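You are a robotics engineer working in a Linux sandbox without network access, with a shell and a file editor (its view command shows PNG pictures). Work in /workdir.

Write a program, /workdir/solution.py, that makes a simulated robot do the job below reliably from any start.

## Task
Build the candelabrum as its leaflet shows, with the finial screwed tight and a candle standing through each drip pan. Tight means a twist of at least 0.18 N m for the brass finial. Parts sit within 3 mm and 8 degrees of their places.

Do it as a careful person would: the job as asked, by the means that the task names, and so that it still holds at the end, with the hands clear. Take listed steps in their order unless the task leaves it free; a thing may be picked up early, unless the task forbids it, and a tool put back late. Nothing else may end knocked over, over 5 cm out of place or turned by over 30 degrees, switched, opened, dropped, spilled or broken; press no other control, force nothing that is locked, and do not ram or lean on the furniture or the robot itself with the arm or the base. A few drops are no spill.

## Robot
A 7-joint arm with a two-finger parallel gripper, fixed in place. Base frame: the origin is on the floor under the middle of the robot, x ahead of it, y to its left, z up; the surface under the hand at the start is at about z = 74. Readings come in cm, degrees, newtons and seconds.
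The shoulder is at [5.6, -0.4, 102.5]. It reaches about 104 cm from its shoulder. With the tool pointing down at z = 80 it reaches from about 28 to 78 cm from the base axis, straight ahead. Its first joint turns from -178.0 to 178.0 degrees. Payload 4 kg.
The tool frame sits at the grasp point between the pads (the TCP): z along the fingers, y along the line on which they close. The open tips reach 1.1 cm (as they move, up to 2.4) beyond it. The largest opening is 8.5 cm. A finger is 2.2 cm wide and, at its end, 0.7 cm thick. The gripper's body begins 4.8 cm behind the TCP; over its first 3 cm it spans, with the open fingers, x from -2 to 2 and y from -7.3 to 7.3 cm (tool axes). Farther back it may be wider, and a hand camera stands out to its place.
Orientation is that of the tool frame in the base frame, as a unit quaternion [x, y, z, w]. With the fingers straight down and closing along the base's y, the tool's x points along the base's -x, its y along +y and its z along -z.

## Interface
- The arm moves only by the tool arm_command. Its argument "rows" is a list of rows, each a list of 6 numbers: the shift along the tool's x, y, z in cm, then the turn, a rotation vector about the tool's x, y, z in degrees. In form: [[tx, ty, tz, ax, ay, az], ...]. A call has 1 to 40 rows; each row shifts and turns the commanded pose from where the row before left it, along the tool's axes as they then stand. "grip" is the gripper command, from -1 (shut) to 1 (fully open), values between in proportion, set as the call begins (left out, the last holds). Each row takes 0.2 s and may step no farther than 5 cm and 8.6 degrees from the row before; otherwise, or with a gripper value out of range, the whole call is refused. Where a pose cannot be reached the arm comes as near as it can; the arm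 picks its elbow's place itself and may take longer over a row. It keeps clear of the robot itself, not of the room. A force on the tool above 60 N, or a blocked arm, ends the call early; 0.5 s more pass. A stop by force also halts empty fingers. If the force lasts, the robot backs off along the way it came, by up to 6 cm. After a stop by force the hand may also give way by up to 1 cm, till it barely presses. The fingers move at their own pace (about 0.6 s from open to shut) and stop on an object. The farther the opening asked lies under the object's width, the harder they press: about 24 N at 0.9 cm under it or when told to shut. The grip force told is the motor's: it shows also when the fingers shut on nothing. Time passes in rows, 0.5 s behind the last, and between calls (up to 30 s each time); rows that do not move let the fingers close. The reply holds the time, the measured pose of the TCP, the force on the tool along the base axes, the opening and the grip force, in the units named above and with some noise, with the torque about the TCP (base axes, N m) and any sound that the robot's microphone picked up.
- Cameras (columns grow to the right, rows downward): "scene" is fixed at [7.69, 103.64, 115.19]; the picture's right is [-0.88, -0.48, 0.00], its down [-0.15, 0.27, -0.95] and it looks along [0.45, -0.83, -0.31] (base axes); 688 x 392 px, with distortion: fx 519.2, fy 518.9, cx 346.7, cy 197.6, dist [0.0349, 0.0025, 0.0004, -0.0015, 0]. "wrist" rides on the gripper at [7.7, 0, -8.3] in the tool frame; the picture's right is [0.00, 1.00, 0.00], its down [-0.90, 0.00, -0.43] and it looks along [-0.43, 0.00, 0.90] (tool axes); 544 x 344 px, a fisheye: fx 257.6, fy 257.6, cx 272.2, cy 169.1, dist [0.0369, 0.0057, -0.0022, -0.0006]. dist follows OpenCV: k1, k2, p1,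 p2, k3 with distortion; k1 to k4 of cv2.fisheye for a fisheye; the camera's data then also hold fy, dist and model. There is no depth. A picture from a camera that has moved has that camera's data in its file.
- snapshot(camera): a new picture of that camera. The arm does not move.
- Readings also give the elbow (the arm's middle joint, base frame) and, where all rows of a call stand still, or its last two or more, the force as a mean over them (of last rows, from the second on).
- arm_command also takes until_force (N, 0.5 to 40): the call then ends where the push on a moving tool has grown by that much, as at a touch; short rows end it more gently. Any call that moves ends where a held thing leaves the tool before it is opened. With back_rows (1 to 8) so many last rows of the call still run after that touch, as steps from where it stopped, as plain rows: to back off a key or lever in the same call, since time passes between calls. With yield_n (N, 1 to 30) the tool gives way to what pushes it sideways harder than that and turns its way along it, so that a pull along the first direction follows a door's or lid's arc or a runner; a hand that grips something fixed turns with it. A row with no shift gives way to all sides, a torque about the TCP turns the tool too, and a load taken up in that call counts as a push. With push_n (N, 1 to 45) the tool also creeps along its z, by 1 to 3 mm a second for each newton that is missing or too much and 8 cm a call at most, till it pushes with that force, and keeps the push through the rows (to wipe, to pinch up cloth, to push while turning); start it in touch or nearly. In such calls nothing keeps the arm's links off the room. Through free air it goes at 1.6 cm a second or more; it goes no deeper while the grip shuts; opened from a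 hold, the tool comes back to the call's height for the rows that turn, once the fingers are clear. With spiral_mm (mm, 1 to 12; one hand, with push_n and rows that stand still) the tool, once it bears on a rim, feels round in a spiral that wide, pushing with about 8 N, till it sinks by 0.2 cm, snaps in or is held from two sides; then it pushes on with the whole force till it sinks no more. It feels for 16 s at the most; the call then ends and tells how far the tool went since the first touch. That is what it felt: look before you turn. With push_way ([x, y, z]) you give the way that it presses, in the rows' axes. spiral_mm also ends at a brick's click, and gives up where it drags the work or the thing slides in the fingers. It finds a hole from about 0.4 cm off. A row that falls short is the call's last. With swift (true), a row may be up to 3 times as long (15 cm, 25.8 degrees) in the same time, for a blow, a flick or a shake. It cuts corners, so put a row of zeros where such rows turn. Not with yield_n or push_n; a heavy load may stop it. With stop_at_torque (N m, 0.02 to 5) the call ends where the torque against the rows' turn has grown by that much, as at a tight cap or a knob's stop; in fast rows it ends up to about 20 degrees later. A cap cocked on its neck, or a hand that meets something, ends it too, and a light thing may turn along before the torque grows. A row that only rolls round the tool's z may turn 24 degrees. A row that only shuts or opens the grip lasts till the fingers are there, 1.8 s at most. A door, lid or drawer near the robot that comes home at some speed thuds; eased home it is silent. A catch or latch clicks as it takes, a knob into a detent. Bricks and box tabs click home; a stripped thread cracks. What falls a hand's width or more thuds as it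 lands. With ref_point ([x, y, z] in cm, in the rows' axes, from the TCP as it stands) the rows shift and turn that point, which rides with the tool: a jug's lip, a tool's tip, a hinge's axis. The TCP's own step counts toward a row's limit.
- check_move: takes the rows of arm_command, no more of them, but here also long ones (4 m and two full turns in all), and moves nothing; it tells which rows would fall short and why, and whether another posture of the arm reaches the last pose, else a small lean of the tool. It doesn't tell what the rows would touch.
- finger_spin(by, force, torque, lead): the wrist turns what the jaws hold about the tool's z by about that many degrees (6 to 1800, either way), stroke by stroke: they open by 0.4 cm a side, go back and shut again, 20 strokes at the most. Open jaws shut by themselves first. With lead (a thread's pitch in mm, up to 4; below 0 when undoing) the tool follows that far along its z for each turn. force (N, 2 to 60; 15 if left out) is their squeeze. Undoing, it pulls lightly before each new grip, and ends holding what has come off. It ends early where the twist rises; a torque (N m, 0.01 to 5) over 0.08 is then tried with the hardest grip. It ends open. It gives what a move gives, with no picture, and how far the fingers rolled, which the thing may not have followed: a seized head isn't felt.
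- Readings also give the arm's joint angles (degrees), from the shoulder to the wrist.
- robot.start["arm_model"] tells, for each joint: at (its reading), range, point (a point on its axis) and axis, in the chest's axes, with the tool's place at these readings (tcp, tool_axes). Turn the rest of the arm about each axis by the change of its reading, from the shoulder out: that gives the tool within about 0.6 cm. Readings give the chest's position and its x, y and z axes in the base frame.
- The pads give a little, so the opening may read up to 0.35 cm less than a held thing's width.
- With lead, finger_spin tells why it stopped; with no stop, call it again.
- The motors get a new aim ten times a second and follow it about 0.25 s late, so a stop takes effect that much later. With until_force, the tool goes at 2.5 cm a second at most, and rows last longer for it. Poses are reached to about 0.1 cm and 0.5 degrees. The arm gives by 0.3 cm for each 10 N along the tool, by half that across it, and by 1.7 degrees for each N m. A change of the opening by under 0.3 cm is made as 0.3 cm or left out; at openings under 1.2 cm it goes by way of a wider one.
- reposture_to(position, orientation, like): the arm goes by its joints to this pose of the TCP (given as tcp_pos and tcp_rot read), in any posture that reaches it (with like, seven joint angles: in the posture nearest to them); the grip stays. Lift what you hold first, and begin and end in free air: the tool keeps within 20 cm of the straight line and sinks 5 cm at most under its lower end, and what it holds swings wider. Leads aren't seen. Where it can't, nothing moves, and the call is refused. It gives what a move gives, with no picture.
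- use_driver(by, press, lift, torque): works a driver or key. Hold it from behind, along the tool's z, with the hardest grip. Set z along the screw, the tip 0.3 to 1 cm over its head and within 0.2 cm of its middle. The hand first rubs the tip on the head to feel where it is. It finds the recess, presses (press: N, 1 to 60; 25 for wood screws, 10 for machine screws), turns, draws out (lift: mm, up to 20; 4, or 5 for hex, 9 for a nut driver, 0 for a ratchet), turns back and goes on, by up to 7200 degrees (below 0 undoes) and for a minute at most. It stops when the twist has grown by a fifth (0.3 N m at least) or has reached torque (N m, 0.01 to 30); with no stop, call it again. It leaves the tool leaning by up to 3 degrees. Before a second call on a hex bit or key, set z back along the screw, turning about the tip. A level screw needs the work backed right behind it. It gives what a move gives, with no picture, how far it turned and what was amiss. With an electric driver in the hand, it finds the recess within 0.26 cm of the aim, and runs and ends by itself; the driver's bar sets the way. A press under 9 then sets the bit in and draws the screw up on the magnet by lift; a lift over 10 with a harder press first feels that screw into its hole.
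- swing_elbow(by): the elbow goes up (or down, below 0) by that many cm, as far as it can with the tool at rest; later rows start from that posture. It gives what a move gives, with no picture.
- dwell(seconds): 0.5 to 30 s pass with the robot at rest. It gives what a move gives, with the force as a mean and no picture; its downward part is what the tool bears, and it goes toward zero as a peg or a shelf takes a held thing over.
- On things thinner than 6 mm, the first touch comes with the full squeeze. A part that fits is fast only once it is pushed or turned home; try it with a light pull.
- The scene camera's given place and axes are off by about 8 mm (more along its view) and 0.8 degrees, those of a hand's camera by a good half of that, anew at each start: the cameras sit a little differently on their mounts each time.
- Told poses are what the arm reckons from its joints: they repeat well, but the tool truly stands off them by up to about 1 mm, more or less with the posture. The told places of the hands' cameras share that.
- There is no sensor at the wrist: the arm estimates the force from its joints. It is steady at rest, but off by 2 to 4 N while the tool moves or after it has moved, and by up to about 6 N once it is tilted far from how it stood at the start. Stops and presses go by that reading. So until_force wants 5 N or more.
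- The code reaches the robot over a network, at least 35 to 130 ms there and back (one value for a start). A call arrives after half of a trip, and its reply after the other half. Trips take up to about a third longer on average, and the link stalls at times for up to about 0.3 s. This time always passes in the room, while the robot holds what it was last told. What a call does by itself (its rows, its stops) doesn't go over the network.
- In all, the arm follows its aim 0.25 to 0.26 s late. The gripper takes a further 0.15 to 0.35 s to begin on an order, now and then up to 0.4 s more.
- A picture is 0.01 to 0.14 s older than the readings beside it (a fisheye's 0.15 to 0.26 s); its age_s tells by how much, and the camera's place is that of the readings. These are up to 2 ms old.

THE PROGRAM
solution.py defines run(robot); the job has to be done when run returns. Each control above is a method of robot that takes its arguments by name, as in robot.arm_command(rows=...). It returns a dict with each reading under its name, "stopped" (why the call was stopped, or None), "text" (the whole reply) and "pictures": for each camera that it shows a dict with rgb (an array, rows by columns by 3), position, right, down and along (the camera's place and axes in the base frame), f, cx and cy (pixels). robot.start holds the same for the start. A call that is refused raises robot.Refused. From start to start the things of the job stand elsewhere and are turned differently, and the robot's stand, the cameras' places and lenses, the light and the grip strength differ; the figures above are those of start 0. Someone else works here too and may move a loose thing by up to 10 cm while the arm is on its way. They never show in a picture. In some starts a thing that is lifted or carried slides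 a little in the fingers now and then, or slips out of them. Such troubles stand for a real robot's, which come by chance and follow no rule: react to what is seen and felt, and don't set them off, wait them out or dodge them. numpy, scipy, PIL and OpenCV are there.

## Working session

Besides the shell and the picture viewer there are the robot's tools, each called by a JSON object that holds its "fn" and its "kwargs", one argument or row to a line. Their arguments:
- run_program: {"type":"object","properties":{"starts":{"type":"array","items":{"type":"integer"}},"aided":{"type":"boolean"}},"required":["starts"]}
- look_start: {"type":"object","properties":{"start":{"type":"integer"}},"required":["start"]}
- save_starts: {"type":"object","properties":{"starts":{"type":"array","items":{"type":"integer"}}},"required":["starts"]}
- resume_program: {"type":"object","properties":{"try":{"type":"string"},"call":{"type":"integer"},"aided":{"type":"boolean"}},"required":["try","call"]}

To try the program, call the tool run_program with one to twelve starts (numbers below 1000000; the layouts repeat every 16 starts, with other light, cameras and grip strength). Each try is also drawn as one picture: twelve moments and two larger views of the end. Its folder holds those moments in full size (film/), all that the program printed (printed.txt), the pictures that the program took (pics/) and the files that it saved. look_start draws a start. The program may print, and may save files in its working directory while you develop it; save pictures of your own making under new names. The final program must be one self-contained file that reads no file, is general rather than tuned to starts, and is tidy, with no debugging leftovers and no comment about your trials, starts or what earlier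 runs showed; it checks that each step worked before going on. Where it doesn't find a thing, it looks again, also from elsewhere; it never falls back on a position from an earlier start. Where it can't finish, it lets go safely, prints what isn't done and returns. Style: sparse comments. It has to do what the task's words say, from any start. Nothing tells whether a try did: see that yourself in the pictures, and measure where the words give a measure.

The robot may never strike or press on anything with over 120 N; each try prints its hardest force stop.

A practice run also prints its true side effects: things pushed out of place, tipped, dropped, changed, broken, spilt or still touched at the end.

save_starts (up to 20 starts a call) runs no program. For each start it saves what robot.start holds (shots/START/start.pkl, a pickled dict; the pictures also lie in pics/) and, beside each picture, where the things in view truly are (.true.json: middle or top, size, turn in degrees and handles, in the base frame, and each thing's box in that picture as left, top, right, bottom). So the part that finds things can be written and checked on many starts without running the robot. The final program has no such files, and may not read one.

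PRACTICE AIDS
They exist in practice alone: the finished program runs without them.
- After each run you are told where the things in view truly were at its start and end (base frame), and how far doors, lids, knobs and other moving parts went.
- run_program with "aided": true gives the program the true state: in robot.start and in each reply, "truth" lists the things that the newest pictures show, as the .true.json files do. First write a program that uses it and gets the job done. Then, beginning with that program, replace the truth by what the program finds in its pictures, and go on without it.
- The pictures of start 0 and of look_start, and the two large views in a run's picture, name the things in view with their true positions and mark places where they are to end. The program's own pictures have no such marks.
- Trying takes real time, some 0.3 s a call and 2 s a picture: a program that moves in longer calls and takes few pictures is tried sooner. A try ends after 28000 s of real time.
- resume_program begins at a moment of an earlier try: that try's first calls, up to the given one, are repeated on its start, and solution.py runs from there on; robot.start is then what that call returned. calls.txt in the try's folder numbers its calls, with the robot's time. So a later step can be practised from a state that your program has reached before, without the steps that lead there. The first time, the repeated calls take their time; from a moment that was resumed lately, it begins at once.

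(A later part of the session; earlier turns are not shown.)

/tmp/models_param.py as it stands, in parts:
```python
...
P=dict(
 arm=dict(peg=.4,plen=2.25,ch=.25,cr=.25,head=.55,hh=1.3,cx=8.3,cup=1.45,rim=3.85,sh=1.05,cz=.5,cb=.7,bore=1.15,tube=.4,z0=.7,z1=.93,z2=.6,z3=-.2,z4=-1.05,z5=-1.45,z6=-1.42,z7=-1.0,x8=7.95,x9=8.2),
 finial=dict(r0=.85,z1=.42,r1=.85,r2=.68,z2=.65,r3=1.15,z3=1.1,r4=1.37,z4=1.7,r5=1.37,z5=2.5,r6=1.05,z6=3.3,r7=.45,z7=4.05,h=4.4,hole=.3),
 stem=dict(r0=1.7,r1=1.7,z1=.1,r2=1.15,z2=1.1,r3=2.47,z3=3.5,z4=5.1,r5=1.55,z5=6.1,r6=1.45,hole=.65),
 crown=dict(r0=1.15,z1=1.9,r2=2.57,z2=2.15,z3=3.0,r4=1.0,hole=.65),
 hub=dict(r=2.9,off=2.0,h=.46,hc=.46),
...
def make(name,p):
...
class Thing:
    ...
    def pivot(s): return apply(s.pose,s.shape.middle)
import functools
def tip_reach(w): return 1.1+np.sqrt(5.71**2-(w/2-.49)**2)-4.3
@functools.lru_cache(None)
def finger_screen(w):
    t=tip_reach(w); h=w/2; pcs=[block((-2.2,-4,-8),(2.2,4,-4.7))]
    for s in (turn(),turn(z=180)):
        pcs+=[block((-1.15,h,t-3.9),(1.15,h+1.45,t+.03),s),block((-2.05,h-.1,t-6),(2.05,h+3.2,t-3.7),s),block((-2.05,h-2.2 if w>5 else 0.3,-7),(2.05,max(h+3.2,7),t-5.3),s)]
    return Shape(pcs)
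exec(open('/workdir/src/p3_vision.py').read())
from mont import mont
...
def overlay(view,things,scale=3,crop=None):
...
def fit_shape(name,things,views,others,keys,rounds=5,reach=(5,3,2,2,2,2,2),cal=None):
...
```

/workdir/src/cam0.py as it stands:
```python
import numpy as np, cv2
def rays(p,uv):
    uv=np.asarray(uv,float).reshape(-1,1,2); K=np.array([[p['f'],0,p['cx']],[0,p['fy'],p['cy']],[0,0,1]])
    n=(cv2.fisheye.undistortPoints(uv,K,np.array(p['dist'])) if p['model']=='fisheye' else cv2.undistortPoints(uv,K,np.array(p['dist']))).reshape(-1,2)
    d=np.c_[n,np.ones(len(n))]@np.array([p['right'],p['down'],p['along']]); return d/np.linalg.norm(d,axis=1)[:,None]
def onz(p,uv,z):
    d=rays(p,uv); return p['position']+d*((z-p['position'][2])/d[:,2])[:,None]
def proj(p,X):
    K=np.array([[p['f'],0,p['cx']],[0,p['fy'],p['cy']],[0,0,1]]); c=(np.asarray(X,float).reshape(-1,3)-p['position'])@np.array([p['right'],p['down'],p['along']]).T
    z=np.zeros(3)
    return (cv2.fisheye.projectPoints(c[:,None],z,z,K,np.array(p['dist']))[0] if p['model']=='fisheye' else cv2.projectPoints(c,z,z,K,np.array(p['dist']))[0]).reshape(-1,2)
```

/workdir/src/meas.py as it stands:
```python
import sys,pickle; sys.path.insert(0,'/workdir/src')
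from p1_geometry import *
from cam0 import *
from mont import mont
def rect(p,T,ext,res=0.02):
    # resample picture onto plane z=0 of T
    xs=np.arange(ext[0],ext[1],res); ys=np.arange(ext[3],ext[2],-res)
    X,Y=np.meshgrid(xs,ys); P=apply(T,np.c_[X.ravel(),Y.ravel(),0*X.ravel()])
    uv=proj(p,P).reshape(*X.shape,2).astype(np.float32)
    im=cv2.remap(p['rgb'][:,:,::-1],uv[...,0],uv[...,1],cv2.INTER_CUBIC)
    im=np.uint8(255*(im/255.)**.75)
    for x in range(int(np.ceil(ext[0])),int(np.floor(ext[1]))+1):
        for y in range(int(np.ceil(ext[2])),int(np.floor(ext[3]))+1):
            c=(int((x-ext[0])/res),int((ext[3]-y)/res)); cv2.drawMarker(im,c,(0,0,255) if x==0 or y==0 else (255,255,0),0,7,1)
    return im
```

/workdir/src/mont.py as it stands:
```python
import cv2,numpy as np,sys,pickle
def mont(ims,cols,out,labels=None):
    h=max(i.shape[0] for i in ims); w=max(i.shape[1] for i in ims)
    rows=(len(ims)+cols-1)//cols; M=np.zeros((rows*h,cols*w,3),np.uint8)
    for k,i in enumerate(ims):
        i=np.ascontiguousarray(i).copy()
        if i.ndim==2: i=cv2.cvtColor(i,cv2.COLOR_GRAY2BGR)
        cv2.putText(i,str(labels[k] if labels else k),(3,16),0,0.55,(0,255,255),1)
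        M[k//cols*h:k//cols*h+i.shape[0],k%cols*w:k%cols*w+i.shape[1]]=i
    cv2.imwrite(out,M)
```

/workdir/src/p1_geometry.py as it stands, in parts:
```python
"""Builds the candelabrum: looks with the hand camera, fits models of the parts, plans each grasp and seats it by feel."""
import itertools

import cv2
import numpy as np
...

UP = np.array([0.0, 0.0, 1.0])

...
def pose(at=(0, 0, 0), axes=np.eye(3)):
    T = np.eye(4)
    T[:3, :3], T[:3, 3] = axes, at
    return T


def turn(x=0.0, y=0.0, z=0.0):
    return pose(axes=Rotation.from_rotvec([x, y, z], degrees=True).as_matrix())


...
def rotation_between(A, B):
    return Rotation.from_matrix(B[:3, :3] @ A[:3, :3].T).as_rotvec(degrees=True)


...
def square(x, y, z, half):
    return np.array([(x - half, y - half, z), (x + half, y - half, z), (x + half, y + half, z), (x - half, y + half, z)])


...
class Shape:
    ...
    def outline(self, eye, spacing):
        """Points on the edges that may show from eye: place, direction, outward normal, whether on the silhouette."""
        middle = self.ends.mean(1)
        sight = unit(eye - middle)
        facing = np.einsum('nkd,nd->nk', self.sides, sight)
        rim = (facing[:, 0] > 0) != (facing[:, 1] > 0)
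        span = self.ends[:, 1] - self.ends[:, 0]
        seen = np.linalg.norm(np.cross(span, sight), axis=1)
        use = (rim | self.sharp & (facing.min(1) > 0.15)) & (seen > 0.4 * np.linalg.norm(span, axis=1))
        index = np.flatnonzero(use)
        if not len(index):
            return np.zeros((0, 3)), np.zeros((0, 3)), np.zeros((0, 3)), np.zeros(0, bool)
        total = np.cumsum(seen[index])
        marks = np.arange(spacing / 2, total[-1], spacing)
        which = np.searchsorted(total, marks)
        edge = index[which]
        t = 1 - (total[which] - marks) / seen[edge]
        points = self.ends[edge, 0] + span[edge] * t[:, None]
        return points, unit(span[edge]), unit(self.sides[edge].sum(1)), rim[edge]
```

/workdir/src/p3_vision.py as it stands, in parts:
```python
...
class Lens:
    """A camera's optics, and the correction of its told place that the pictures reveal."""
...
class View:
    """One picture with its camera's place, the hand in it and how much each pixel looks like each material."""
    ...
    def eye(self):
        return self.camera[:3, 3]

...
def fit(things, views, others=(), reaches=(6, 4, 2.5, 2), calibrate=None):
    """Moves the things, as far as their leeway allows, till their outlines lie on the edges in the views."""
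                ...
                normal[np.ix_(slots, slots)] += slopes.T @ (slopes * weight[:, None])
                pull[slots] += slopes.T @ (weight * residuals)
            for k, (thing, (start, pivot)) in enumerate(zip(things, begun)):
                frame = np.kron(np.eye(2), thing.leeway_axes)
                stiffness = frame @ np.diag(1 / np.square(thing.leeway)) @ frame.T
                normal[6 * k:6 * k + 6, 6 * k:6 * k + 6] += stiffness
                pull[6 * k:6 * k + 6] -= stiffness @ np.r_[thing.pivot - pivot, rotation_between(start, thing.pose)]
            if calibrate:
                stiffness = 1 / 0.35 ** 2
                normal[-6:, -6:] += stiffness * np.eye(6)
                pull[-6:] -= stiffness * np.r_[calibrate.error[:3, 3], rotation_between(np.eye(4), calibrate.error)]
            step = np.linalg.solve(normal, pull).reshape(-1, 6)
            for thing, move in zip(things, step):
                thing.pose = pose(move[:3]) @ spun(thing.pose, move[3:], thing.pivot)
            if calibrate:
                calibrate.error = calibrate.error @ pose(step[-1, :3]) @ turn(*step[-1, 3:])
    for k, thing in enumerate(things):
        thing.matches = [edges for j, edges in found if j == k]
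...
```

{"fn": "run_program", "kwargs": {
  "starts": [0,6,12,9],
  "aided": true
}}

```text
start 0: the program ran to its end; ended at 51 s after 38 calls; force stops 0; side effects: none; picture: runs/005_start0/film.png
truly, at the start (base frame, cm): marble base middle [55.5, 16.6, 83.7], turned -90.0 degrees; blue glass stem middle [63.1, -18.8, 77.3], turned 125.0 degrees; brass arm hub middle [62.3, 2.8, 75.6], turned -15.0 degrees; blue glass crown middle [38.8, -17.3, 76.0], turned -26.0 degrees; brass candle arm middle [53.8, 30.6, 75.1], turned 133.0 degrees; glass drip pan middle [51.6, 0.1, 75.0], turned 146.0 degrees; short yellow candle middle [45.2, 40.7, 80.7], turned -80.0 degrees; brass candle arm middle [37.0, 51.6, 77.0], turned 159.0 degrees; glass drip pan middle [39.9, 19.1, 75.0], turned 4.0 degrees; short yellow candle middle [51.1, 41.8, 80.7], turned -80.0 degrees; brass candle arm middle [65.3, 57.5, 77.0], turned 53.0 degrees; glass drip pan middle [42.7, 10.0, 75.0], turned 31.0 degrees; short yellow candle middle [57.0, 42.8, 80.7], turned -80.0 degrees; brass candle arm middle [71.6, 39.0, 76.7], turned 104.0 degrees; glass drip pan middle [73.1, -16.1, 75.0], turned 117.0 degrees; short yellow candle middle [62.9, 43.9, 80.7], turned -80.0 degrees
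truly, at the end (base frame, cm): marble base middle [55.5, 16.6, 83.7], turned -90.0 degrees; blue glass stem middle [63.1, -18.8, 77.3], turned 125.0 degrees; brass arm hub middle [62.3, 2.8, 75.6], turned -15.0 degrees; blue glass crown middle [38.8, -17.3, 76.0], turned -26.0 degrees; brass candle arm middle [53.8, 30.6, 75.1], turned 133.0 degrees; glass drip pan middle [51.6, 0.1, 75.0], turned 146.0 degrees; short yellow candle middle [45.2, 40.7, 80.7], turned -80.0 degrees; brass candle arm middle [37.0, 51.6, 77.0], turned 159.0 degrees; glass drip pan middle [39.9, 19.1, 75.0], turned 4.0 degrees; short yellow candle middle [51.1, 41.8, 80.7], turned -80.0 degrees; brass candle arm middle [65.3, 57.5, 77.0], turned 53.0 degrees; glass drip pan middle [42.7, 10.0, 75.0], turned 31.0 degrees; short yellow candle middle [57.0, 42.8, 80.7], turned -80.0 degrees; brass candle arm middle [71.6, 39.0, 76.7], turned 104.0 degrees; glass drip pan middle [73.1, -16.1, 75.0], turned 117.0 degrees; short yellow candle middle [62.9, 43.9, 80.7], turned -80.0 degrees
dt 7.3 dq 130 dp 23 qerr 1.4 perr [ 0.01  0.01 -0.01] [-0.   -0.01  0.  ] None 7
dt 1.9 dq 26 dp 18 qerr 1.6 perr [-0.06  0.02 -0.02] [-0.03  0.02 -0.03] None 12
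dt 1.8 dq 26 dp 18 qerr 3.6 perr [ 0.02 -0.1   0.  ] [-0.02 -0.03  0.02] None 17
dt 1.9 dq 28 dp 18 qerr 4.3 perr [ 0.02 -0.06  0.  ] [-0.01 -0.03  0.01] None 22
dt 1.9 dq 29 dp 18 qerr 5.2 perr [0.07 0.01 0.01] [-0.02  0.04 -0.03] None 26
dt 2.0 dq 25 dp 28 qerr 0.8 perr [-0.07 -0.06 -0.05] [-0.03 -0.03 -0.03] None 30
dt 1.8 dq 22 dp 28 qerr 1.2 perr [-0.03  0.05  0.01] [0.01 0.03 0.  ] None 36
dt 1.9 dq 22 dp 27 qerr 0.4 perr [-0.02 -0.02  0.  ] [-0.   -0.03 -0.02] None 41
dt 2.0 dq 22 dp 27 qerr 0.3 perr [ 0.    0.05 -0.06] [-0.01  0.01 -0.02] None 46
dt 2.0 dq 23 dp 28 qerr 1.1 perr [0.05 0.   0.01] [ 0.03 -0.03 -0.03] None 50
dt 4.8 dq 81 dp 50 qerr 0.4 perr [ 0.04 -0.02 -0.05] [ 0.02 -0.   -0.01] None 57
REFUSED it found no way there; nothing moved [ 18.8  11.9   0.5  95.1  -0.1  62.9 -79.5] [ 151.72   15.72  149.86  123.87  -19.98   47.01 -123.28]
dt 8.8 dq 160 dp 0 qerr 1.7 perr [ 0.05  0.03 -0.01] [ 0.05  0.02 -0.01] None 66
no ik [ 42.23  12.15 104.  ]

start 6: the program ran to its end; ended at 61 s after 40 calls; force stops 0; side effects: none; picture: runs/005_start6/film.png
truly, at the start (base frame, cm): marble base middle [15.2, -50.1, 83.7], turned -91.0 degrees; blue glass stem middle [-1.4, -37.0, 77.3], turned -169.0 degrees; brass arm hub middle [15.2, -38.4, 75.6], turned 166.0 degrees; blue glass crown middle [3.1, -46.2, 76.0], turned -8.0 degrees; brass candle arm middle [25.4, -40.9, 75.1], turned -56.0 degrees; glass drip pan middle [0.8, -55.2, 75.0], turned -62.0 degrees; short yellow candle middle [43.4, -37.2, 80.7], turned -178.0 degrees; brass candle arm middle [31.0, -57.9, 75.1], turned -28.0 degrees; glass drip pan middle [-14.3, -32.9, 75.0], turned 7.0 degrees; short yellow candle middle [43.7, -43.2, 80.7], turned -178.0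 degrees; brass candle arm middle [54.1, -40.9, 77.5], turned 146.0 degrees; glass drip pan middle [-14.7, -48.9, 75.0], turned 111.0 degrees; short yellow candle middle [43.9, -49.2, 80.7], turned -178.0 degrees; brass candle arm middle [53.3, -58.1, 77.3], turned 58.0 degrees; glass drip pan middle [-16.1, -65.0, 75.0], turned 39.0 degrees; short yellow candle middle [44.1, -55.2, 80.7], turned -178.0 degrees
truly, at the end (base frame, cm): marble base middle [15.2, -50.1, 83.7], turned -91.0 degrees; blue glass stem middle [-1.4, -37.0, 77.3], turned -169.0 degrees; brass arm hub middle [15.2, -38.4, 75.6], turned 166.0 degrees; blue glass crown middle [3.1, -46.2, 76.0], turned -8.0 degrees; brass candle arm middle [25.4, -40.9, 75.1], turned -56.0 degrees; glass drip pan middle [0.8, -55.2, 75.0], turned -62.0 degrees; short yellow candle middle [43.4, -37.2, 80.7], turned -178.0 degrees; brass candle arm middle [31.0, -57.9, 75.1], turned -28.0 degrees; glass drip pan middle [-14.3, -32.9, 75.0], turned 7.0 degrees; short yellow candle middle [43.7, -43.2, 80.7], turned -178.0 degrees; brass candle arm middle [54.1, -40.9, 77.5], turned 146.0 degrees; glass drip pan middle [-14.7, -48.9, 75.0], turned 111.0 degrees; short yellow candle middle [43.9, -49.2, 80.7], turned -178.0 degrees; brass candle arm middle [53.3, -58.1, 77.3], turned 58.0 degrees; glass drip pan middle [-16.1, -65.0, 75.0], turned 39.0 degrees; short yellow candle middle [44.1, -55.2, 80.7], turned -178.0 degrees
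dt 5.1 dq 87 dp 33 qerr 1.7 perr [ 0.04  0.01 -0.02] [0.03 0.02 0.  ] None 5
dt 2.2 dq 27 dp 18 qerr 1.1 perr [-0.03  0.    0.01] [ 0.02 -0.03  0.01] None 11
dt 2.0 dq 26 dp 18 qerr 3.7 perr [-0.08  0.04  0.01] [-0.03  0.05  0.  ] None 16
dt 2.0 dq 28 dp 18 qerr 4.2 perr [-0.   -0.02  0.02] [-0.01 -0.01  0.01] None 21
dt 2.0 dq 29 dp 18 qerr 0.7 perr [-0.06 -0.09  0.  ] [-0.03 -0.05 -0.01] None 26
dt 2.0 dq 26 dp 28 qerr 0.8 perr [0.01 0.05 0.02] [0.03 0.01 0.01] None 30
dt 1.9 dq 23 dp 28 qerr 1.1 perr [0.07 0.04 0.01] [ 0.01 -0.    0.01] None 36
dt 2.0 dq 23 dp 27 qerr 1.2 perr [ 0.06  0.06 -0.03] [ 0.01  0.05 -0.03] None 40
dt 2.0 dq 22 dp 27 qerr 1.6 perr [ 0.01 -0.02 -0.02] [-0.01 -0.01 -0.02] None 45
dt 1.8 dq 23 dp 28 qerr 2.6 perr [-0.02 -0.02  0.02] [-0.03 -0.02  0.01] None 49
dt 4.9 dq 82 dp 50 qerr 4.1 perr [-0.02 -0.02 -0.01] [ 0. -0.  0.] None 56
dt 7.3 dq 151 dp 10 qerr 6.3 perr [ 0.03 -0.02  0.03] [ 0.01 -0.02  0.04] None 64
dt 10.9 dq 200 dp 10 qerr 1.7 perr [ 0.01  0.02 -0.04] [ 0.    0.02 -0.04] None 73
no ik [ 12.67 -36.33 104.  ]

start 12: the program ran to its end; ended at 66 s after 40 calls; force stops 0; side effects: none; picture: runs/005_start12/film.png
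truly, at the start (base frame, cm): marble base middle [64.4, -28.3, 83.7], turned -80.0 degrees; blue glass stem middle [60.3, -54.0, 77.3], turned 139.0 degrees; brass arm hub middle [50.0, -35.3, 75.6], turned 20.0 degrees; blue glass crown middle [37.4, -54.3, 76.0], turned -94.0 degrees; brass candle arm middle [47.7, 4.8, 77.0], turned 118.0 degrees; glass drip pan middle [34.5, -62.9, 75.0], turned 31.0 degrees; short yellow candle middle [51.2, -6.1, 80.7], turned -88.0 degrees; brass candle arm middle [45.4, -20.0, 76.7], turned 52.0 degrees; glass drip pan middle [45.9, -61.3, 75.0], turned 114.0 degrees; short yellow candle middle [57.2, -5.9, 80.7], turned -88.0 degrees; brass candle arm middle [62.8, 6.2, 78.5], turned -88.0 degrees; glass drip pan middle [81.1, -60.9, 75.0], turned -1.0 degrees; short yellow candle middle [63.2, -5.7, 80.7], turned -88.0 degrees; brass candle arm middle [76.5, 10.4, 75.1], turned -148.0 degrees; glass drip pan middle [56.0, -64.3, 75.0], turned 77.0 degrees; short yellow candle middle [69.2, -5.6, 80.7], turned -88.0 degrees
truly, at the end (base frame, cm): marble base middle [64.4, -28.3, 83.7], turned -80.0 degrees; blue glass stem middle [60.3, -54.0, 77.3], turned 139.0 degrees; brass arm hub middle [50.0, -35.3, 75.6], turned 20.0 degrees; blue glass crown middle [37.4, -54.3, 76.0], turned -94.0 degrees; brass candle arm middle [47.7, 4.8, 77.0], turned 118.0 degrees; glass drip pan middle [34.5, -62.9, 75.0], turned 31.0 degrees; short yellow candle middle [51.2, -6.1, 80.7], turned -88.0 degrees; brass candle arm middle [45.4, -20.0, 76.7], turned 52.0 degrees; glass drip pan middle [45.9, -61.3, 75.0], turned 114.0 degrees; short yellow candle middle [57.2, -5.9, 80.7], turned -88.0 degrees; brass candle arm middle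 [62.8, 6.2, 78.5], turned -88.0 degrees; glass drip pan middle [81.1, -60.9, 75.0], turned -1.0 degrees; short yellow candle middle [63.2, -5.7, 80.7], turned -88.0 degrees; brass candle arm middle [76.5, 10.4, 75.1], turned -148.0 degrees; glass drip pan middle [56.0, -64.3, 75.0], turned 77.0 degrees; short yellow candle middle [69.2, -5.6, 80.7], turned -88.0 degrees
dt 7.2 dq 145 dp 53 qerr 1.3 perr [0.02 0.   0.04] [0.04 0.   0.04] None 8
dt 2.0 dq 26 dp 18 qerr 3.2 perr [-0.07 -0.05  0.01] [-0.02 -0.    0.  ] None 12
dt 2.0 dq 27 dp 18 qerr 3.8 perr [-0.02 -0.02 -0.03] [ 0.01  0.02 -0.04] None 18
dt 2.3 dq 28 dp 18 qerr 1.3 perr [-0.06 -0.03  0.06] [-0.05 -0.    0.06] None 23
dt 2.1 dq 25 dp 18 qerr 0.6 perr [ 0.02 -0.04  0.01] [ 0.   -0.01  0.01] None 28
dt 3.2 dq 51 dp 28 qerr 1.5 perr [-0.    0.    0.01] [ 0.02 -0.02  0.  ] None 33
dt 2.8 dq 38 dp 28 qerr 0.6 perr [-0.06 -0.   -0.02] [-0.05 -0.02 -0.02] None 40
dt 2.7 dq 22 dp 27 qerr 0.9 perr [ 0.01 -0.03  0.01] [-0.   -0.03  0.02] None 47
dt 2.0 dq 22 dp 27 qerr 0.9 perr [-0.01 -0.01  0.04] [-0.04 -0.06  0.03] None 51
dt 2.0 dq 23 dp 28 qerr 1.7 perr [ 0.11 -0.06  0.05] [-0.05 -0.1  -0.02] None 56
dt 5.7 dq 81 dp 50 qerr 1.5 perr [-0.02 -0.08  0.  ] [-0.01 -0.08 -0.01] None 63
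dt 4.5 dq 71 dp 10 qerr 3.7 perr [ 0.02  0.03 -0.02] [0.   0.01 0.02] None 68
dt 12.5 dq 229 dp 10 qerr 0.9 perr [ 0.02 -0.03  0.02] [ 0.02 -0.03  0.01] None 78
no ik [ 51.8 -22.2 104. ]

start 9: the program ran to its end; ended at 62 s after 40 calls; force stops 0; side effects: none; picture: runs/005_start9/film.png
truly, at the start (base frame, cm): marble base middle [67.7, 24.4, 83.7], turned 169.0 degrees; blue glass stem middle [53.2, 27.0, 77.3], turned 138.0 degrees; brass arm hub middle [54.4, 7.1, 75.6], turned -131.0 degrees; blue glass crown middle [70.9, -15.8, 76.0], turned 7.0 degrees; brass candle arm middle [33.5, 55.4, 75.1], turned 120.0 degrees; glass drip pan middle [40.3, 21.9, 75.0], turned -121.0 degrees; short yellow candle middle [41.8, 43.0, 80.7], turned -98.0 degrees; brass candle arm middle [60.8, 50.1, 75.9], turned 76.0 degrees; glass drip pan middle [35.2, 5.4, 75.0], turned -103.0 degrees; short yellow candle middle [47.8, 42.2, 80.7], turned -98.0 degrees; brass candle arm middle [80.8, 57.7, 76.7], turned 143.0 degrees; glass drip pan middle [81.7, 4.2, 75.0], turned 78.0 degrees; short yellow candle middle [53.7, 41.4, 80.7], turned -98.0 degrees; brass candle arm middle [68.8, 41.7, 75.1], turned 173.0 degrees; glass drip pan middle [60.4, -13.7, 75.0], turned -109.0 degrees; short yellow candle middle [59.7, 40.5, 80.7], turned -98.0 degrees
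truly, at the end (base frame, cm): marble base middle [67.7, 24.4, 83.7], turned 169.0 degrees; blue glass stem middle [53.2, 27.0, 77.3], turned 138.0 degrees; brass arm hub middle [54.4, 7.1, 75.6], turned -131.0 degrees; blue glass crown middle [70.9, -15.8, 76.0], turned 7.0 degrees; brass candle arm middle [33.5, 55.4, 75.1], turned 120.0 degrees; glass drip pan middle [40.3, 21.9, 75.0], turned -121.0 degrees; short yellow candle middle [41.8, 43.0, 80.7], turned -98.0 degrees; brass candle arm middle [60.8, 50.1, 75.9], turned 76.0 degrees; glass drip pan middle [35.2, 5.4, 75.0], turned -103.0 degrees; short yellow candle middle [47.8, 42.2, 80.7], turned -98.0 degrees; brass candle arm middle [80.8, 57.7, 76.7], turned 143.0 degrees; glass drip pan middle [81.7, 4.2, 75.0], turned 78.0 degrees; short yellow candle middle [53.7, 41.4, 80.7], turned -98.0 degrees; brass candle arm middle [68.8, 41.7, 75.1], turned 173.0 degrees; glass drip pan middle [60.4, -13.7, 75.0], turned -109.0 degrees; short yellow candle middle [59.7, 40.5, 80.7], turned -98.0 degrees
dt 7.2 dq 126 dp 50 qerr 4.6 perr [0.01 0.03 0.01] [-0.01  0.01  0.01] None 7
dt 1.9 dq 28 dp 18 qerr 3.7 perr [ 0.01 -0.06  0.02] [ 0.02 -0.01  0.  ] None 12
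dt 2.0 dq 27 dp 18 qerr 2.5 perr [-0.05 -0.05  0.  ] [ 0.02 -0.    0.01] None 18
dt 1.9 dq 27 dp 18 qerr 5.0 perr [-0.02 -0.   -0.03] [-0.02 -0.   -0.03] None 23
dt 2.1 dq 29 dp 18 qerr 5.4 perr [ 0.04  0.01 -0.01] [ 0.02  0.02 -0.01] None 28
dt 3.0 dq 47 dp 28 qerr 2.2 perr [-0.07  0.01  0.05] [-0.03  0.04  0.  ] None 33
dt 2.5 dq 37 dp 28 qerr 0.4 perr [-0.05  0.02  0.02] [-0.02 -0.01 -0.02] None 39
dt 2.0 dq 22 dp 27 qerr 0.5 perr [-0.03  0.01 -0.02] [-0.04  0.03 -0.02] None 44
dt 2.0 dq 22 dp 27 qerr 0.3 perr [-0.01  0.01  0.  ] [-0.01 -0.   -0.01] None 49
dt 2.0 dq 23 dp 28 qerr 1.1 perr [-0.01 -0.01 -0.02] [-0.01 -0.01 -0.02] None 53
dt 4.8 dq 81 dp 50 qerr 1.7 perr [ 0.02 -0.    0.01] [-0.    0.02  0.02] None 60
dt 4.3 dq 71 dp 10 qerr 3.4 perr [-0.    0.   -0.06] [-0.   -0.01 -0.02] None 66
dt 12.3 dq 229 dp 10 qerr 1.8 perr [ 0.02 -0.   -0.02] [ 0.02 -0.   -0.02] None 76
no ik [ 54.68  19.25 104.  ]
```

```bash
cd /workdir; ls -la --time-style=full-iso runs/*/log.pkl runs/*/solution.py
```

```text
-rw-r--r-- 1 agent agent  3385622 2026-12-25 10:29:43.599468410 +0000 runs/002_start0/log.pkl
-rw-r--r-- 1 agent agent     3130 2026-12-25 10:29:22.602817009 +0000 runs/002_start0/solution.py
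-rw-r--r-- 1 agent agent 24592397 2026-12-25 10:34:03.975274257 +0000 runs/003_start7/log.pkl
-rw-r--r-- 1 agent agent     3699 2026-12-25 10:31:49.799816853 +0000 runs/003_start7/solution.py
-rw-r--r-- 1 agent agent 32670024 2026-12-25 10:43:23.663249122 +0000 runs/004_start7/log.pkl
-rw-r--r-- 1 agent agent     4554 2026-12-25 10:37:13.846579479 +0000 runs/004_start7/solution.py
-rw-r--r-- 1 agent agent  9000162 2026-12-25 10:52:22.687224915 +0000 runs/005_start0/log.pkl
-rw-r--r-- 1 agent agent    14014 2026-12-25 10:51:12.730345530 +0000 runs/005_start0/solution.py
-rw-r--r-- 1 agent agent  9567932 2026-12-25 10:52:33.519224429 +0000 runs/005_start12/log.pkl
-rw-r--r-- 1 agent agent    14014 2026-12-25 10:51:10.970209116 +0000 runs/005_start12/solution.py
-rw-r--r-- 1 agent agent  9567952 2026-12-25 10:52:29.523224608 +0000 runs/005_start6/log.pkl
-rw-r--r-- 1 agent agent    14014 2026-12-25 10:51:12.328429032 +0000 runs/005_start6/solution.py
-rw-r--r-- 1 agent agent  9567950 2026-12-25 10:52:32.343224481 +0000 runs/005_start9/log.pkl
-rw-r--r-- 1 agent agent    14014 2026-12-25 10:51:12.240738724 +0000 runs/005_start9/solution.py
```

```bash
cd /workdir
cat > /tmp/m3.py <<'E'
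from models_param import *
import models_param
P.update(pickle.load(open('/tmp/P.pkl','rb'))[0])
NM={'marble base':'base','blue glass stem':'stem','brass arm hub':'hub','blue glass crown':'crown','glass drip pan':'pan','short yellow candle':'candle'}
D={}
for s in (0,6,9,12):
    L=pickle.load(open(f'/workdir/runs/005_start{s}/log.pkl','rb')); lens=Lens(L[0][2]['pictures']['wrist'])
    V=[View(l[2]['pictures']['wrist'],lens,8.5) for l in L if l[1]=='wrist']
    th=[]
    for t in L[0][2]['truth']:
        if t['name'] in NM:
            n=NM[t['name']]; th.append(Thing(n,pose([*t['centre'][:2],t['foot_top_z'][0]])@turn(z=t['yaw']),(1,1,1e-3,1e-3,1e-3,10 if n in('base','hub') else 1e-3)))
    c=[t for t in th if t.name=='candle']; y=[t['yaw'] for t in L[0][2]['truth'] if 'candle' in t['name'] and 'short' in t['name']][0]
    rack=Thing('rack',pose([*np.mean([t.pose[:2,3] for t in c],0),74])@turn(z=y+180),(.01,.01,1e-3,1e-3,1e-3,.3))
    T0=[t.pose.copy() for t in th]
    ag=fit(th,V,[rack],reaches=(6,4,2.5,2),calibrate=lens)
    print(s,lens.error[:3,3],rotation_between(np.eye(4),lens.error),np.round(ag,2))
    print('  dxy',np.array([t.pose[:2,3]-a[:2,3] for t,a in zip(th,T0)]).round(2).tolist())
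    D[s]=(V,th,rack)
for name,keys in (('base',['top','r0','z1','r3','z3']),('pan',list(P['pan'])),('candle',list(P['candle'])),('hub',['r','off','h','hc'])):
  for s,(V,th,rack) in D.items():
    fit_shape(name,[t for t in th if t.name==name],V,[t for t in th if t.name!=name]+[rack],keys,rounds=3,reach=(3,2,2))
pickle.dump((P,None),open('/tmp/P2.pkl','wb'))
ims=[]
for s,(V,th,rack) in D.items():
    for i in ((5,11) if s!=12 else (4,5)): ims.append(overlay(V[i],[rack]+th,3,480))
V,th,rack=D[0]
for n in ('base','pan','candle'):
    t=[t for t in th if t.name==n][0]; ims.append(overlay(V[4],[t]+[o for o in th if o is not t],6,480))
mont(ims,4,'/workdir/v/a.png')
E
cd /tmp && time python3 m3.py
```

```text
0 [-0.053  0.094 -1.064] [-0.182  0.353 -0.091] [0.82 0.82 0.88 0.75 0.68 0.81 0.72 0.75 0.73 0.74 0.7  0.75]
  dxy [[0.03, 0.0], [-0.06, 0.01], [-0.05, 0.04], [0.01, 0.07], [-0.02, -0.01], [-0.04, 0.06], [-0.05, 0.07], [-0.0, 0.01], [0.01, 0.06], [0.0, 0.03], [-0.11, 0.14], [-0.05, -0.03]]
6 [ 0.326  0.434 -1.651] [-0.169 -0.157  0.274] [0.81 0.78 0.86 0.74 0.69 0.77 0.72 0.77 0.71 0.78 0.72 0.7 ]
  dxy [[-0.07, 0.07], [-0.07, 0.11], [-0.04, 0.09], [-0.05, 0.11], [-0.07, 0.11], [-0.05, 0.03], [-0.02, 0.03], [-0.15, 0.02], [-0.01, 0.11], [-0.13, -0.0], [-0.06, 0.1], [-0.13, 0.03]]
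9 [ 0.126 -0.134 -0.685] [-0.331  0.015 -0.326] [0.8  0.86 0.92 0.79 0.72 0.76 0.65 0.82 0.69 0.81 0.71 0.8 ]
  dxy [[-0.01, -0.2], [-0.06, -0.14], [-0.05, -0.12], [-0.14, -0.16], [-0.07, -0.11], [0.09, -0.1], [-0.11, -0.08], [0.03, -0.14], [-0.1, -0.11], [0.07, -0.18], [-0.16, -0.09], [0.01, -0.11]]
12 [-0.419 -0.179 -0.03 ] [-0.362  0.54   0.072] [0.75 0.85 0.89 0.72 0.69 0.8  0.69 0.8  0.69 0.79 0.72 0.78]
  dxy [[0.02, -0.16], [-0.12, -0.08], [-0.04, -0.07], [-0.16, -0.05], [-0.11, -0.01], [0.04, -0.06], [-0.11, 0.04], [0.08, -0.09], [-0.21, 0.06], [0.1, -0.12], [-0.19, 0.07], [0.07, -0.05]]
base [0.83] {'top': 2.79, 'r0': 4.18, 'z1': 3.05, 'r2': 2.63, 'z2': 3.23, 'r3': 1.9, 'z3': 4.28, 'rod': 0.41, 'z4': 17.22, 'z5': 17.83, 'rt': 0.24, 'st': 0.3, 'z6': 19.29, 'r7': 0.19}
base [0.83] {'top': 2.79, 'r0': 4.16, 'z1': 3.13, 'r2': 2.63, 'z2': 3.23, 'r3': 1.83, 'z3': 4.28, 'rod': 0.41, 'z4': 17.22, 'z5': 17.83, 'rt': 0.24, 'st': 0.3, 'z6': 19.29, 'r7': 0.19}
base [0.83] {'top': 2.75, 'r0': 4.17, 'z1': 3.14, 'r2': 2.63, 'z2': 3.23, 'r3': 1.8, 'z3': 4.26, 'rod': 0.41, 'z4': 17.22, 'z5': 17.83, 'rt': 0.24, 'st': 0.3, 'z6': 19.29, 'r7': 0.19}
base [0.79] {'top': 2.77, 'r0': 4.17, 'z1': 3.13, 'r2': 2.63, 'z2': 3.23, 'r3': 1.79, 'z3': 4.3, 'rod': 0.41, 'z4': 17.22, 'z5': 17.83, 'rt': 0.24, 'st': 0.3, 'z6': 19.29, 'r7': 0.19}
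pan [0.78 0.82 0.84 0.73] {'r0': 1.8, 'z1': 0.7, 'r2': 2.76, 'z2': 1.39, 'r3': 2.82, 'z3': 1.53, 'hole': 1.15, 'z4': 0.94, 'r5': 1.71, 'z5': 0.92}
pan [0.78 0.82 0.8  0.77] {'r0': 1.79, 'z1': 0.75, 'r2': 2.76, 'z2': 1.24, 'r3': 2.74, 'z3': 1.48, 'hole': 1.13, 'z4': 1.05, 'r5': 1.76, 'z5': 1.03}
pan [0.79 0.8  0.77 0.76] {'r0': 1.8, 'z1': 0.77, 'r2': 2.73, 'z2': 1.18, 'r3': 2.79, 'z3': 1.37, 'hole': 1.15, 'z4': 1.01, 'r5': 1.77, 'z5': 1.02}
pan [0.77 0.79 0.73 0.77] {'r0': 1.76, 'z1': 0.82, 'r2': 2.74, 'z2': 1.2, 'r3': 2.73, 'z3': 1.19, 'hole': 1.14, 'z4': 1.07, 'r5': 1.73, 'z5': 1.07}
candle [0.88 0.84 0.79 0.8 ] {'r0': 0.9, 'z0': 0.15, 'r': 1.02, 'z1': 9.67, 'r2': 0.83, 'z2': 10.48, 'r3': 0.15, 'z3': 10.6}
candle [0.79 0.79 0.83 0.75] {'r0': 0.89, 'z0': 0.14, 'r': 1.01, 'z1': 9.71, 'r2': 0.8, 'z2': 10.45, 'r3': 0.15, 'z3': 10.61}
candle [0.82 0.89 0.87 0.83] {'r0': 0.87, 'z0': 0.12, 'r': 1.02, 'z1': 9.74, 'r2': 0.79, 'z2': 10.5, 'r3': 0.13, 'z3': 10.58}
candle [0.82 0.85 0.83 0.81] {'r0': 0.86, 'z0': 0.11, 'r': 1.04, 'z1': 9.73, 'r2': 0.78, 'z2': 10.47, 'r3': 0.12, 'z3': 10.57}
hub [0.92] {'r': 2.87, 'off': 1.95, 'h': 0.4, 'hc': 0.39}
hub [0.89] {'r': 2.87, 'off': 1.95, 'h': 0.39, 'hc': 0.4}
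hub [0.94] {'r': 2.88, 'off': 1.95, 'h': 0.4, 'hc': 0.41}
hub [0.9] {'r': 2.88, 'off': 1.95, 'h': 0.4, 'hc': 0.41}
real	0m32.283s
user	0m32.642s
sys	0m0.940s
```

View /workdir/v/a.png

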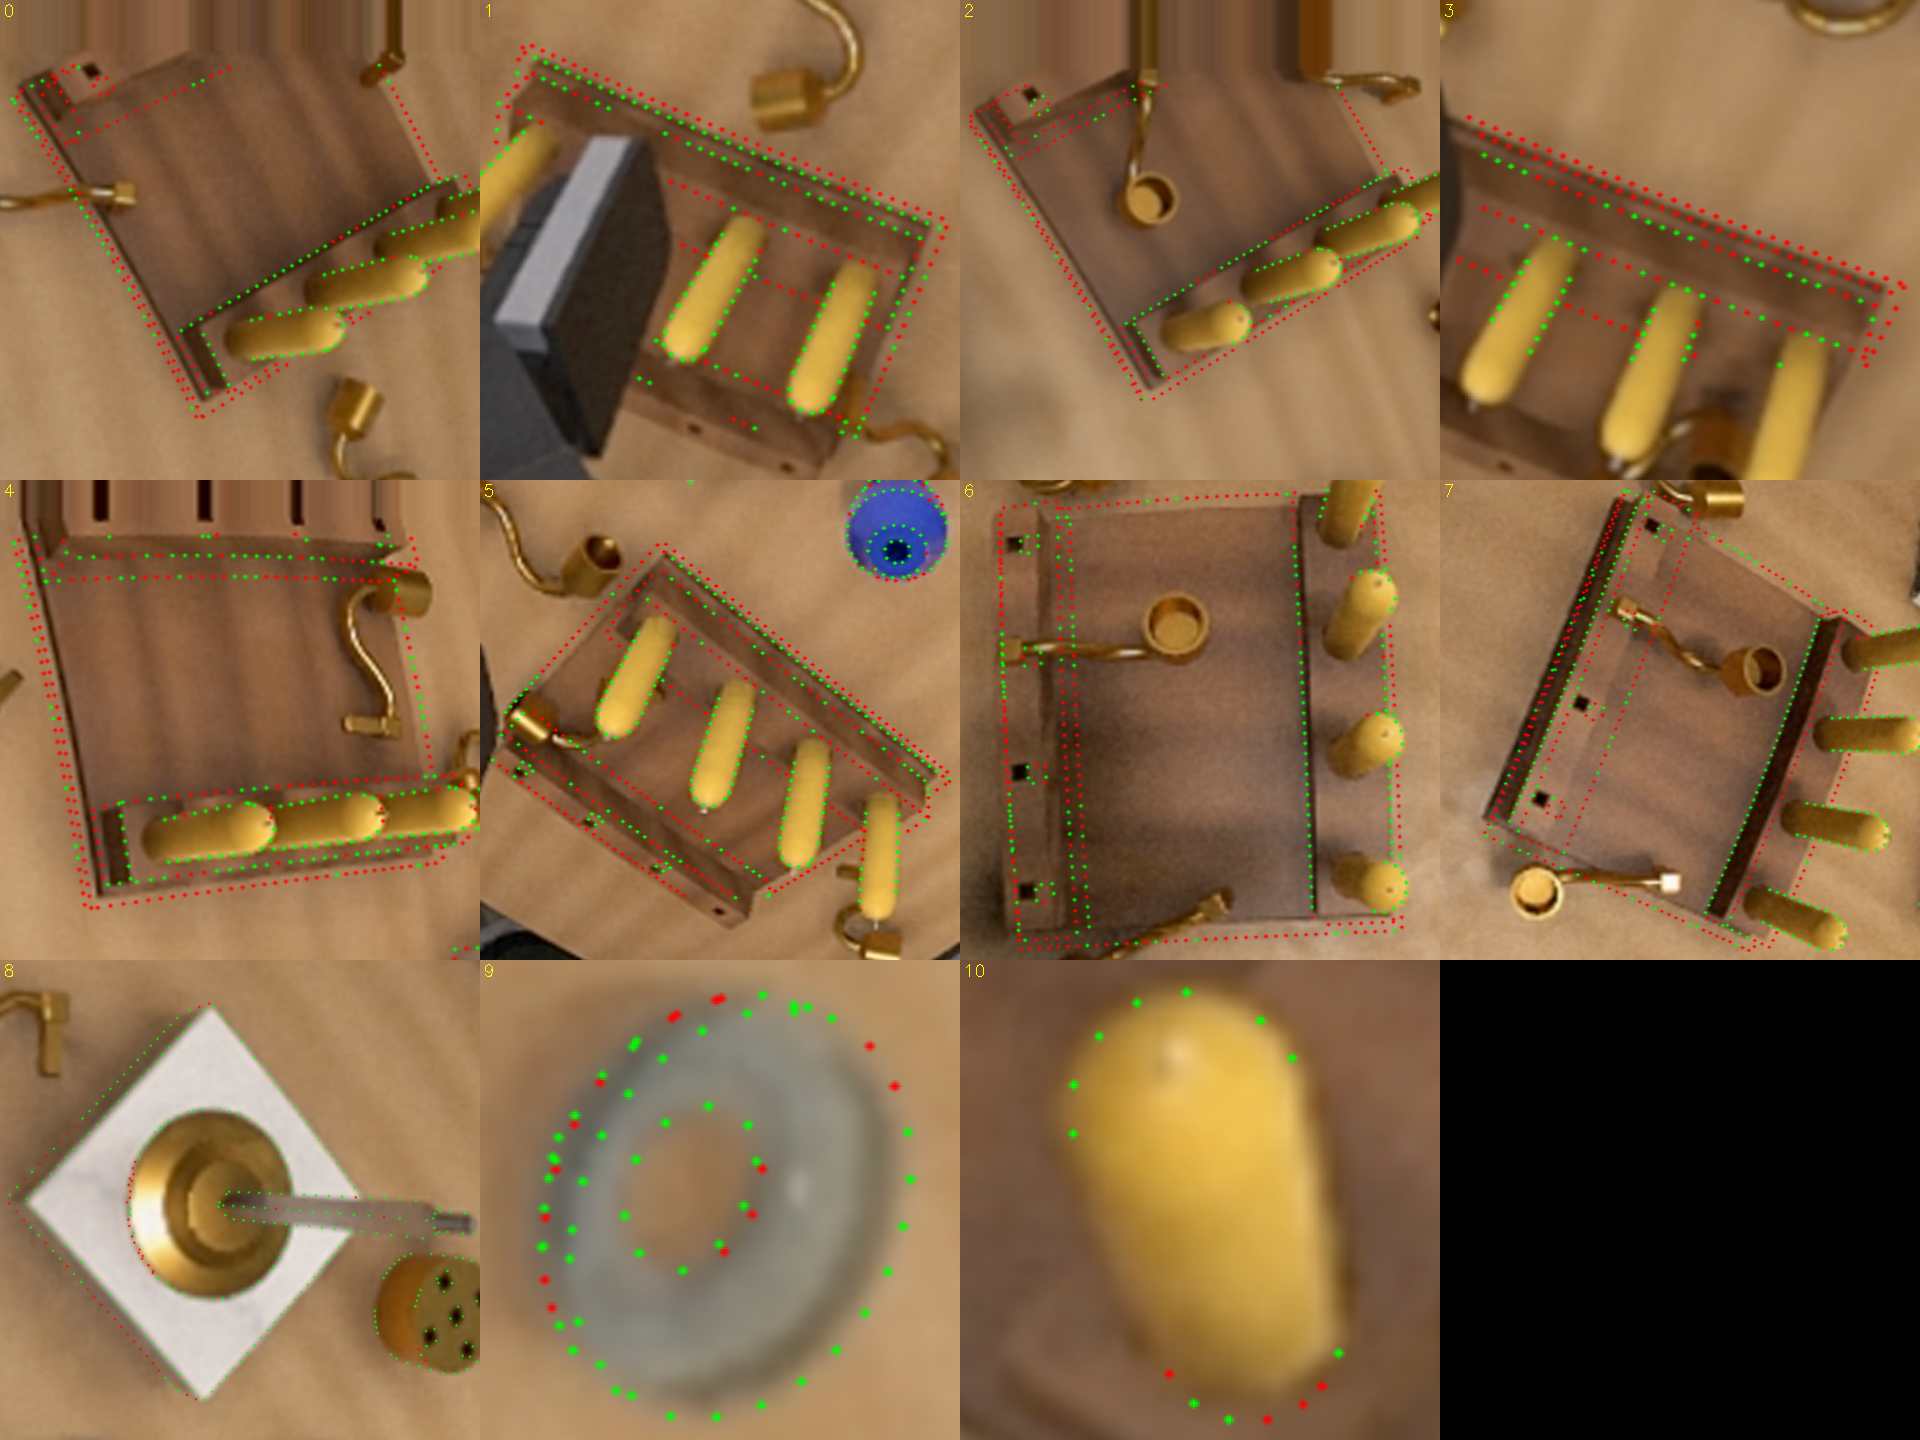

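```bash
cd /workdir && python3 - <<'E'
s=open('src/p1_geometry.py').read()
s=s.replace("(seen > 0.4 * np.linalg.norm(span, axis=1))","(seen > np.minimum(0.4 * np.linalg.norm(span, axis=1), 0.2))")
s=s.replace('import itertools\n\nimport cv2','import functools\nimport itertools\nimport os\n\nos.environ.setdefault(\'OPENBLAS_NUM_THREADS\', \'1\')\n\nimport cv2')
s=s.replace("UP = np.array","cv2.setNumThreads(1)\nUP = np.array")
open('src/p1_geometry.py','w').write(s)
s=open('src/p3_vision.py').read()
s=s.replace("""                stiffness = 1 / 0.35 ** 2
                normal[-6:, -6:] += stiffness * np.eye(6)""","""                stiffness = 1 / np.square([0.5, 0.5, 1.0, 0.6, 0.6, 0.6])
                normal[-6:, -6:] += np.diag(stiffness)""")
open('src/p3_vision.py','w').write(s)
s=open('/tmp/m3.py').read()
s=s[:s.index("for name,keys")].replace("P.pkl","P2.pkl").replace("D={}","D={}\nP['rack'].update(x0=-2.4,x1=18.7,y=11.6,bx0=-1.8,bx1=1.8,by=11.,ax0=15.2,ax1=18.,ay=11.,hx=16.6)").replace("    print(","    0 and print(")
s+='''
for k in range(2):
  for s,(V,th,rack) in D.items():
    rack.shape=make('rack',P['rack']); rack.leeway=np.array([.01,.01,1e-3,1e-3,1e-3,1])
    fit_shape('rack',[rack],V,th,list(P['rack']),rounds=3,reach=(5,3,2) if k==0 else (2,2,2))
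pickle.dump((P,None),open('/tmp/P3.pkl','wb'))
'''
open('/tmp/m4.py','w').write(s)
E
cd /tmp && python3 m4.py | tail -4
cat > /tmp/m5.py <<'E'
from models_param import *
P.update(pickle.load(open('/tmp/P3.pkl','rb'))[0])
P['pan']=dict(r0=1.8,z1=.7,r2=2.78,z2=1.3,r3=2.62,z3=1.5,hole=1.15,z4=1.0,r5=1.6,z5=.7)
B=pickle.load(open('/workdir/runs/004_start7/log.pkl','rb')); W=lambda L,i:L[i][2]['pictures'][L[i][1]]
from meas import rect
ims=[]
for i,c,r in ((16,(211,150),3.2),(18,(212,255),3.2),(20,(210,255),3.2),(27,(212,255),3.2),(48,(208,140),3.2),(11,(205,120),3.2)):
    im=W(B,i)['rgb'][:,150:540,::-1]; im=cv2.getRectSubPix(np.ascontiguousarray(im),(200,160),(float(c[0]),float(c[1]))); ims.append(cv2.resize(im,None,fx=3,fy=3,interpolation=cv2.INTER_CUBIC))
for i in (15,17,24,38,45,8): ims.append(W(B,i)['rgb'][:,:,::-1])
mont(ims[:6],3,'/tmp/x1.png'); mont(ims[6:],3,'/tmp/x2.png'); a,b=cv2.imread('/tmp/x1.png'),cv2.imread('/tmp/x2.png')
cv2.imwrite('/workdir/v/a.png',np.vstack([a,cv2.resize(b,(a.shape[1],int(b.shape[0]*a.shape[1]/b.shape[1])))]))
E
python3 m5.py
```

```text
rack [0.81] {'x0': -2.5, 'x1': 18.44, 'y': 11.5, 't': 0.77, 'bx0': -1.92, 'bx1': 1.91, 'by': 10.97, 'bz': 3.33, 'ax0': 15.29, 'ax1': 17.69, 'ay': 10.99, 'az': 3.97, 'hx': 16.48, 'hh': 0.41}
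rack [0.8] {'x0': -2.55, 'x1': 18.44, 'y': 11.52, 't': 0.71, 'bx0': -1.9, 'bx1': 1.97, 'by': 10.99, 'bz': 3.24, 'ax0': 15.3, 'ax1': 17.59, 'ay': 10.99, 'az': 3.95, 'hx': 16.49, 'hh': 0.41}
rack [0.85] {'x0': -2.57, 'x1': 18.43, 'y': 11.5, 't': 0.72, 'bx0': -1.96, 'bx1': 1.85, 'by': 10.98, 'bz': 3.32, 'ax0': 15.26, 'ax1': 17.62, 'ay': 10.99, 'az': 3.93, 'hx': 16.45, 'hh': 0.42}
rack [0.82] {'x0': -2.64, 'x1': 18.52, 'y': 11.49, 't': 0.73, 'bx0': -2.0, 'bx1': 1.86, 'by': 10.99, 'bz': 3.27, 'ax0': 15.25, 'ax1': 17.65, 'ay': 11.0, 'az': 3.91, 'hx': 16.45, 'hh': 0.43}
```

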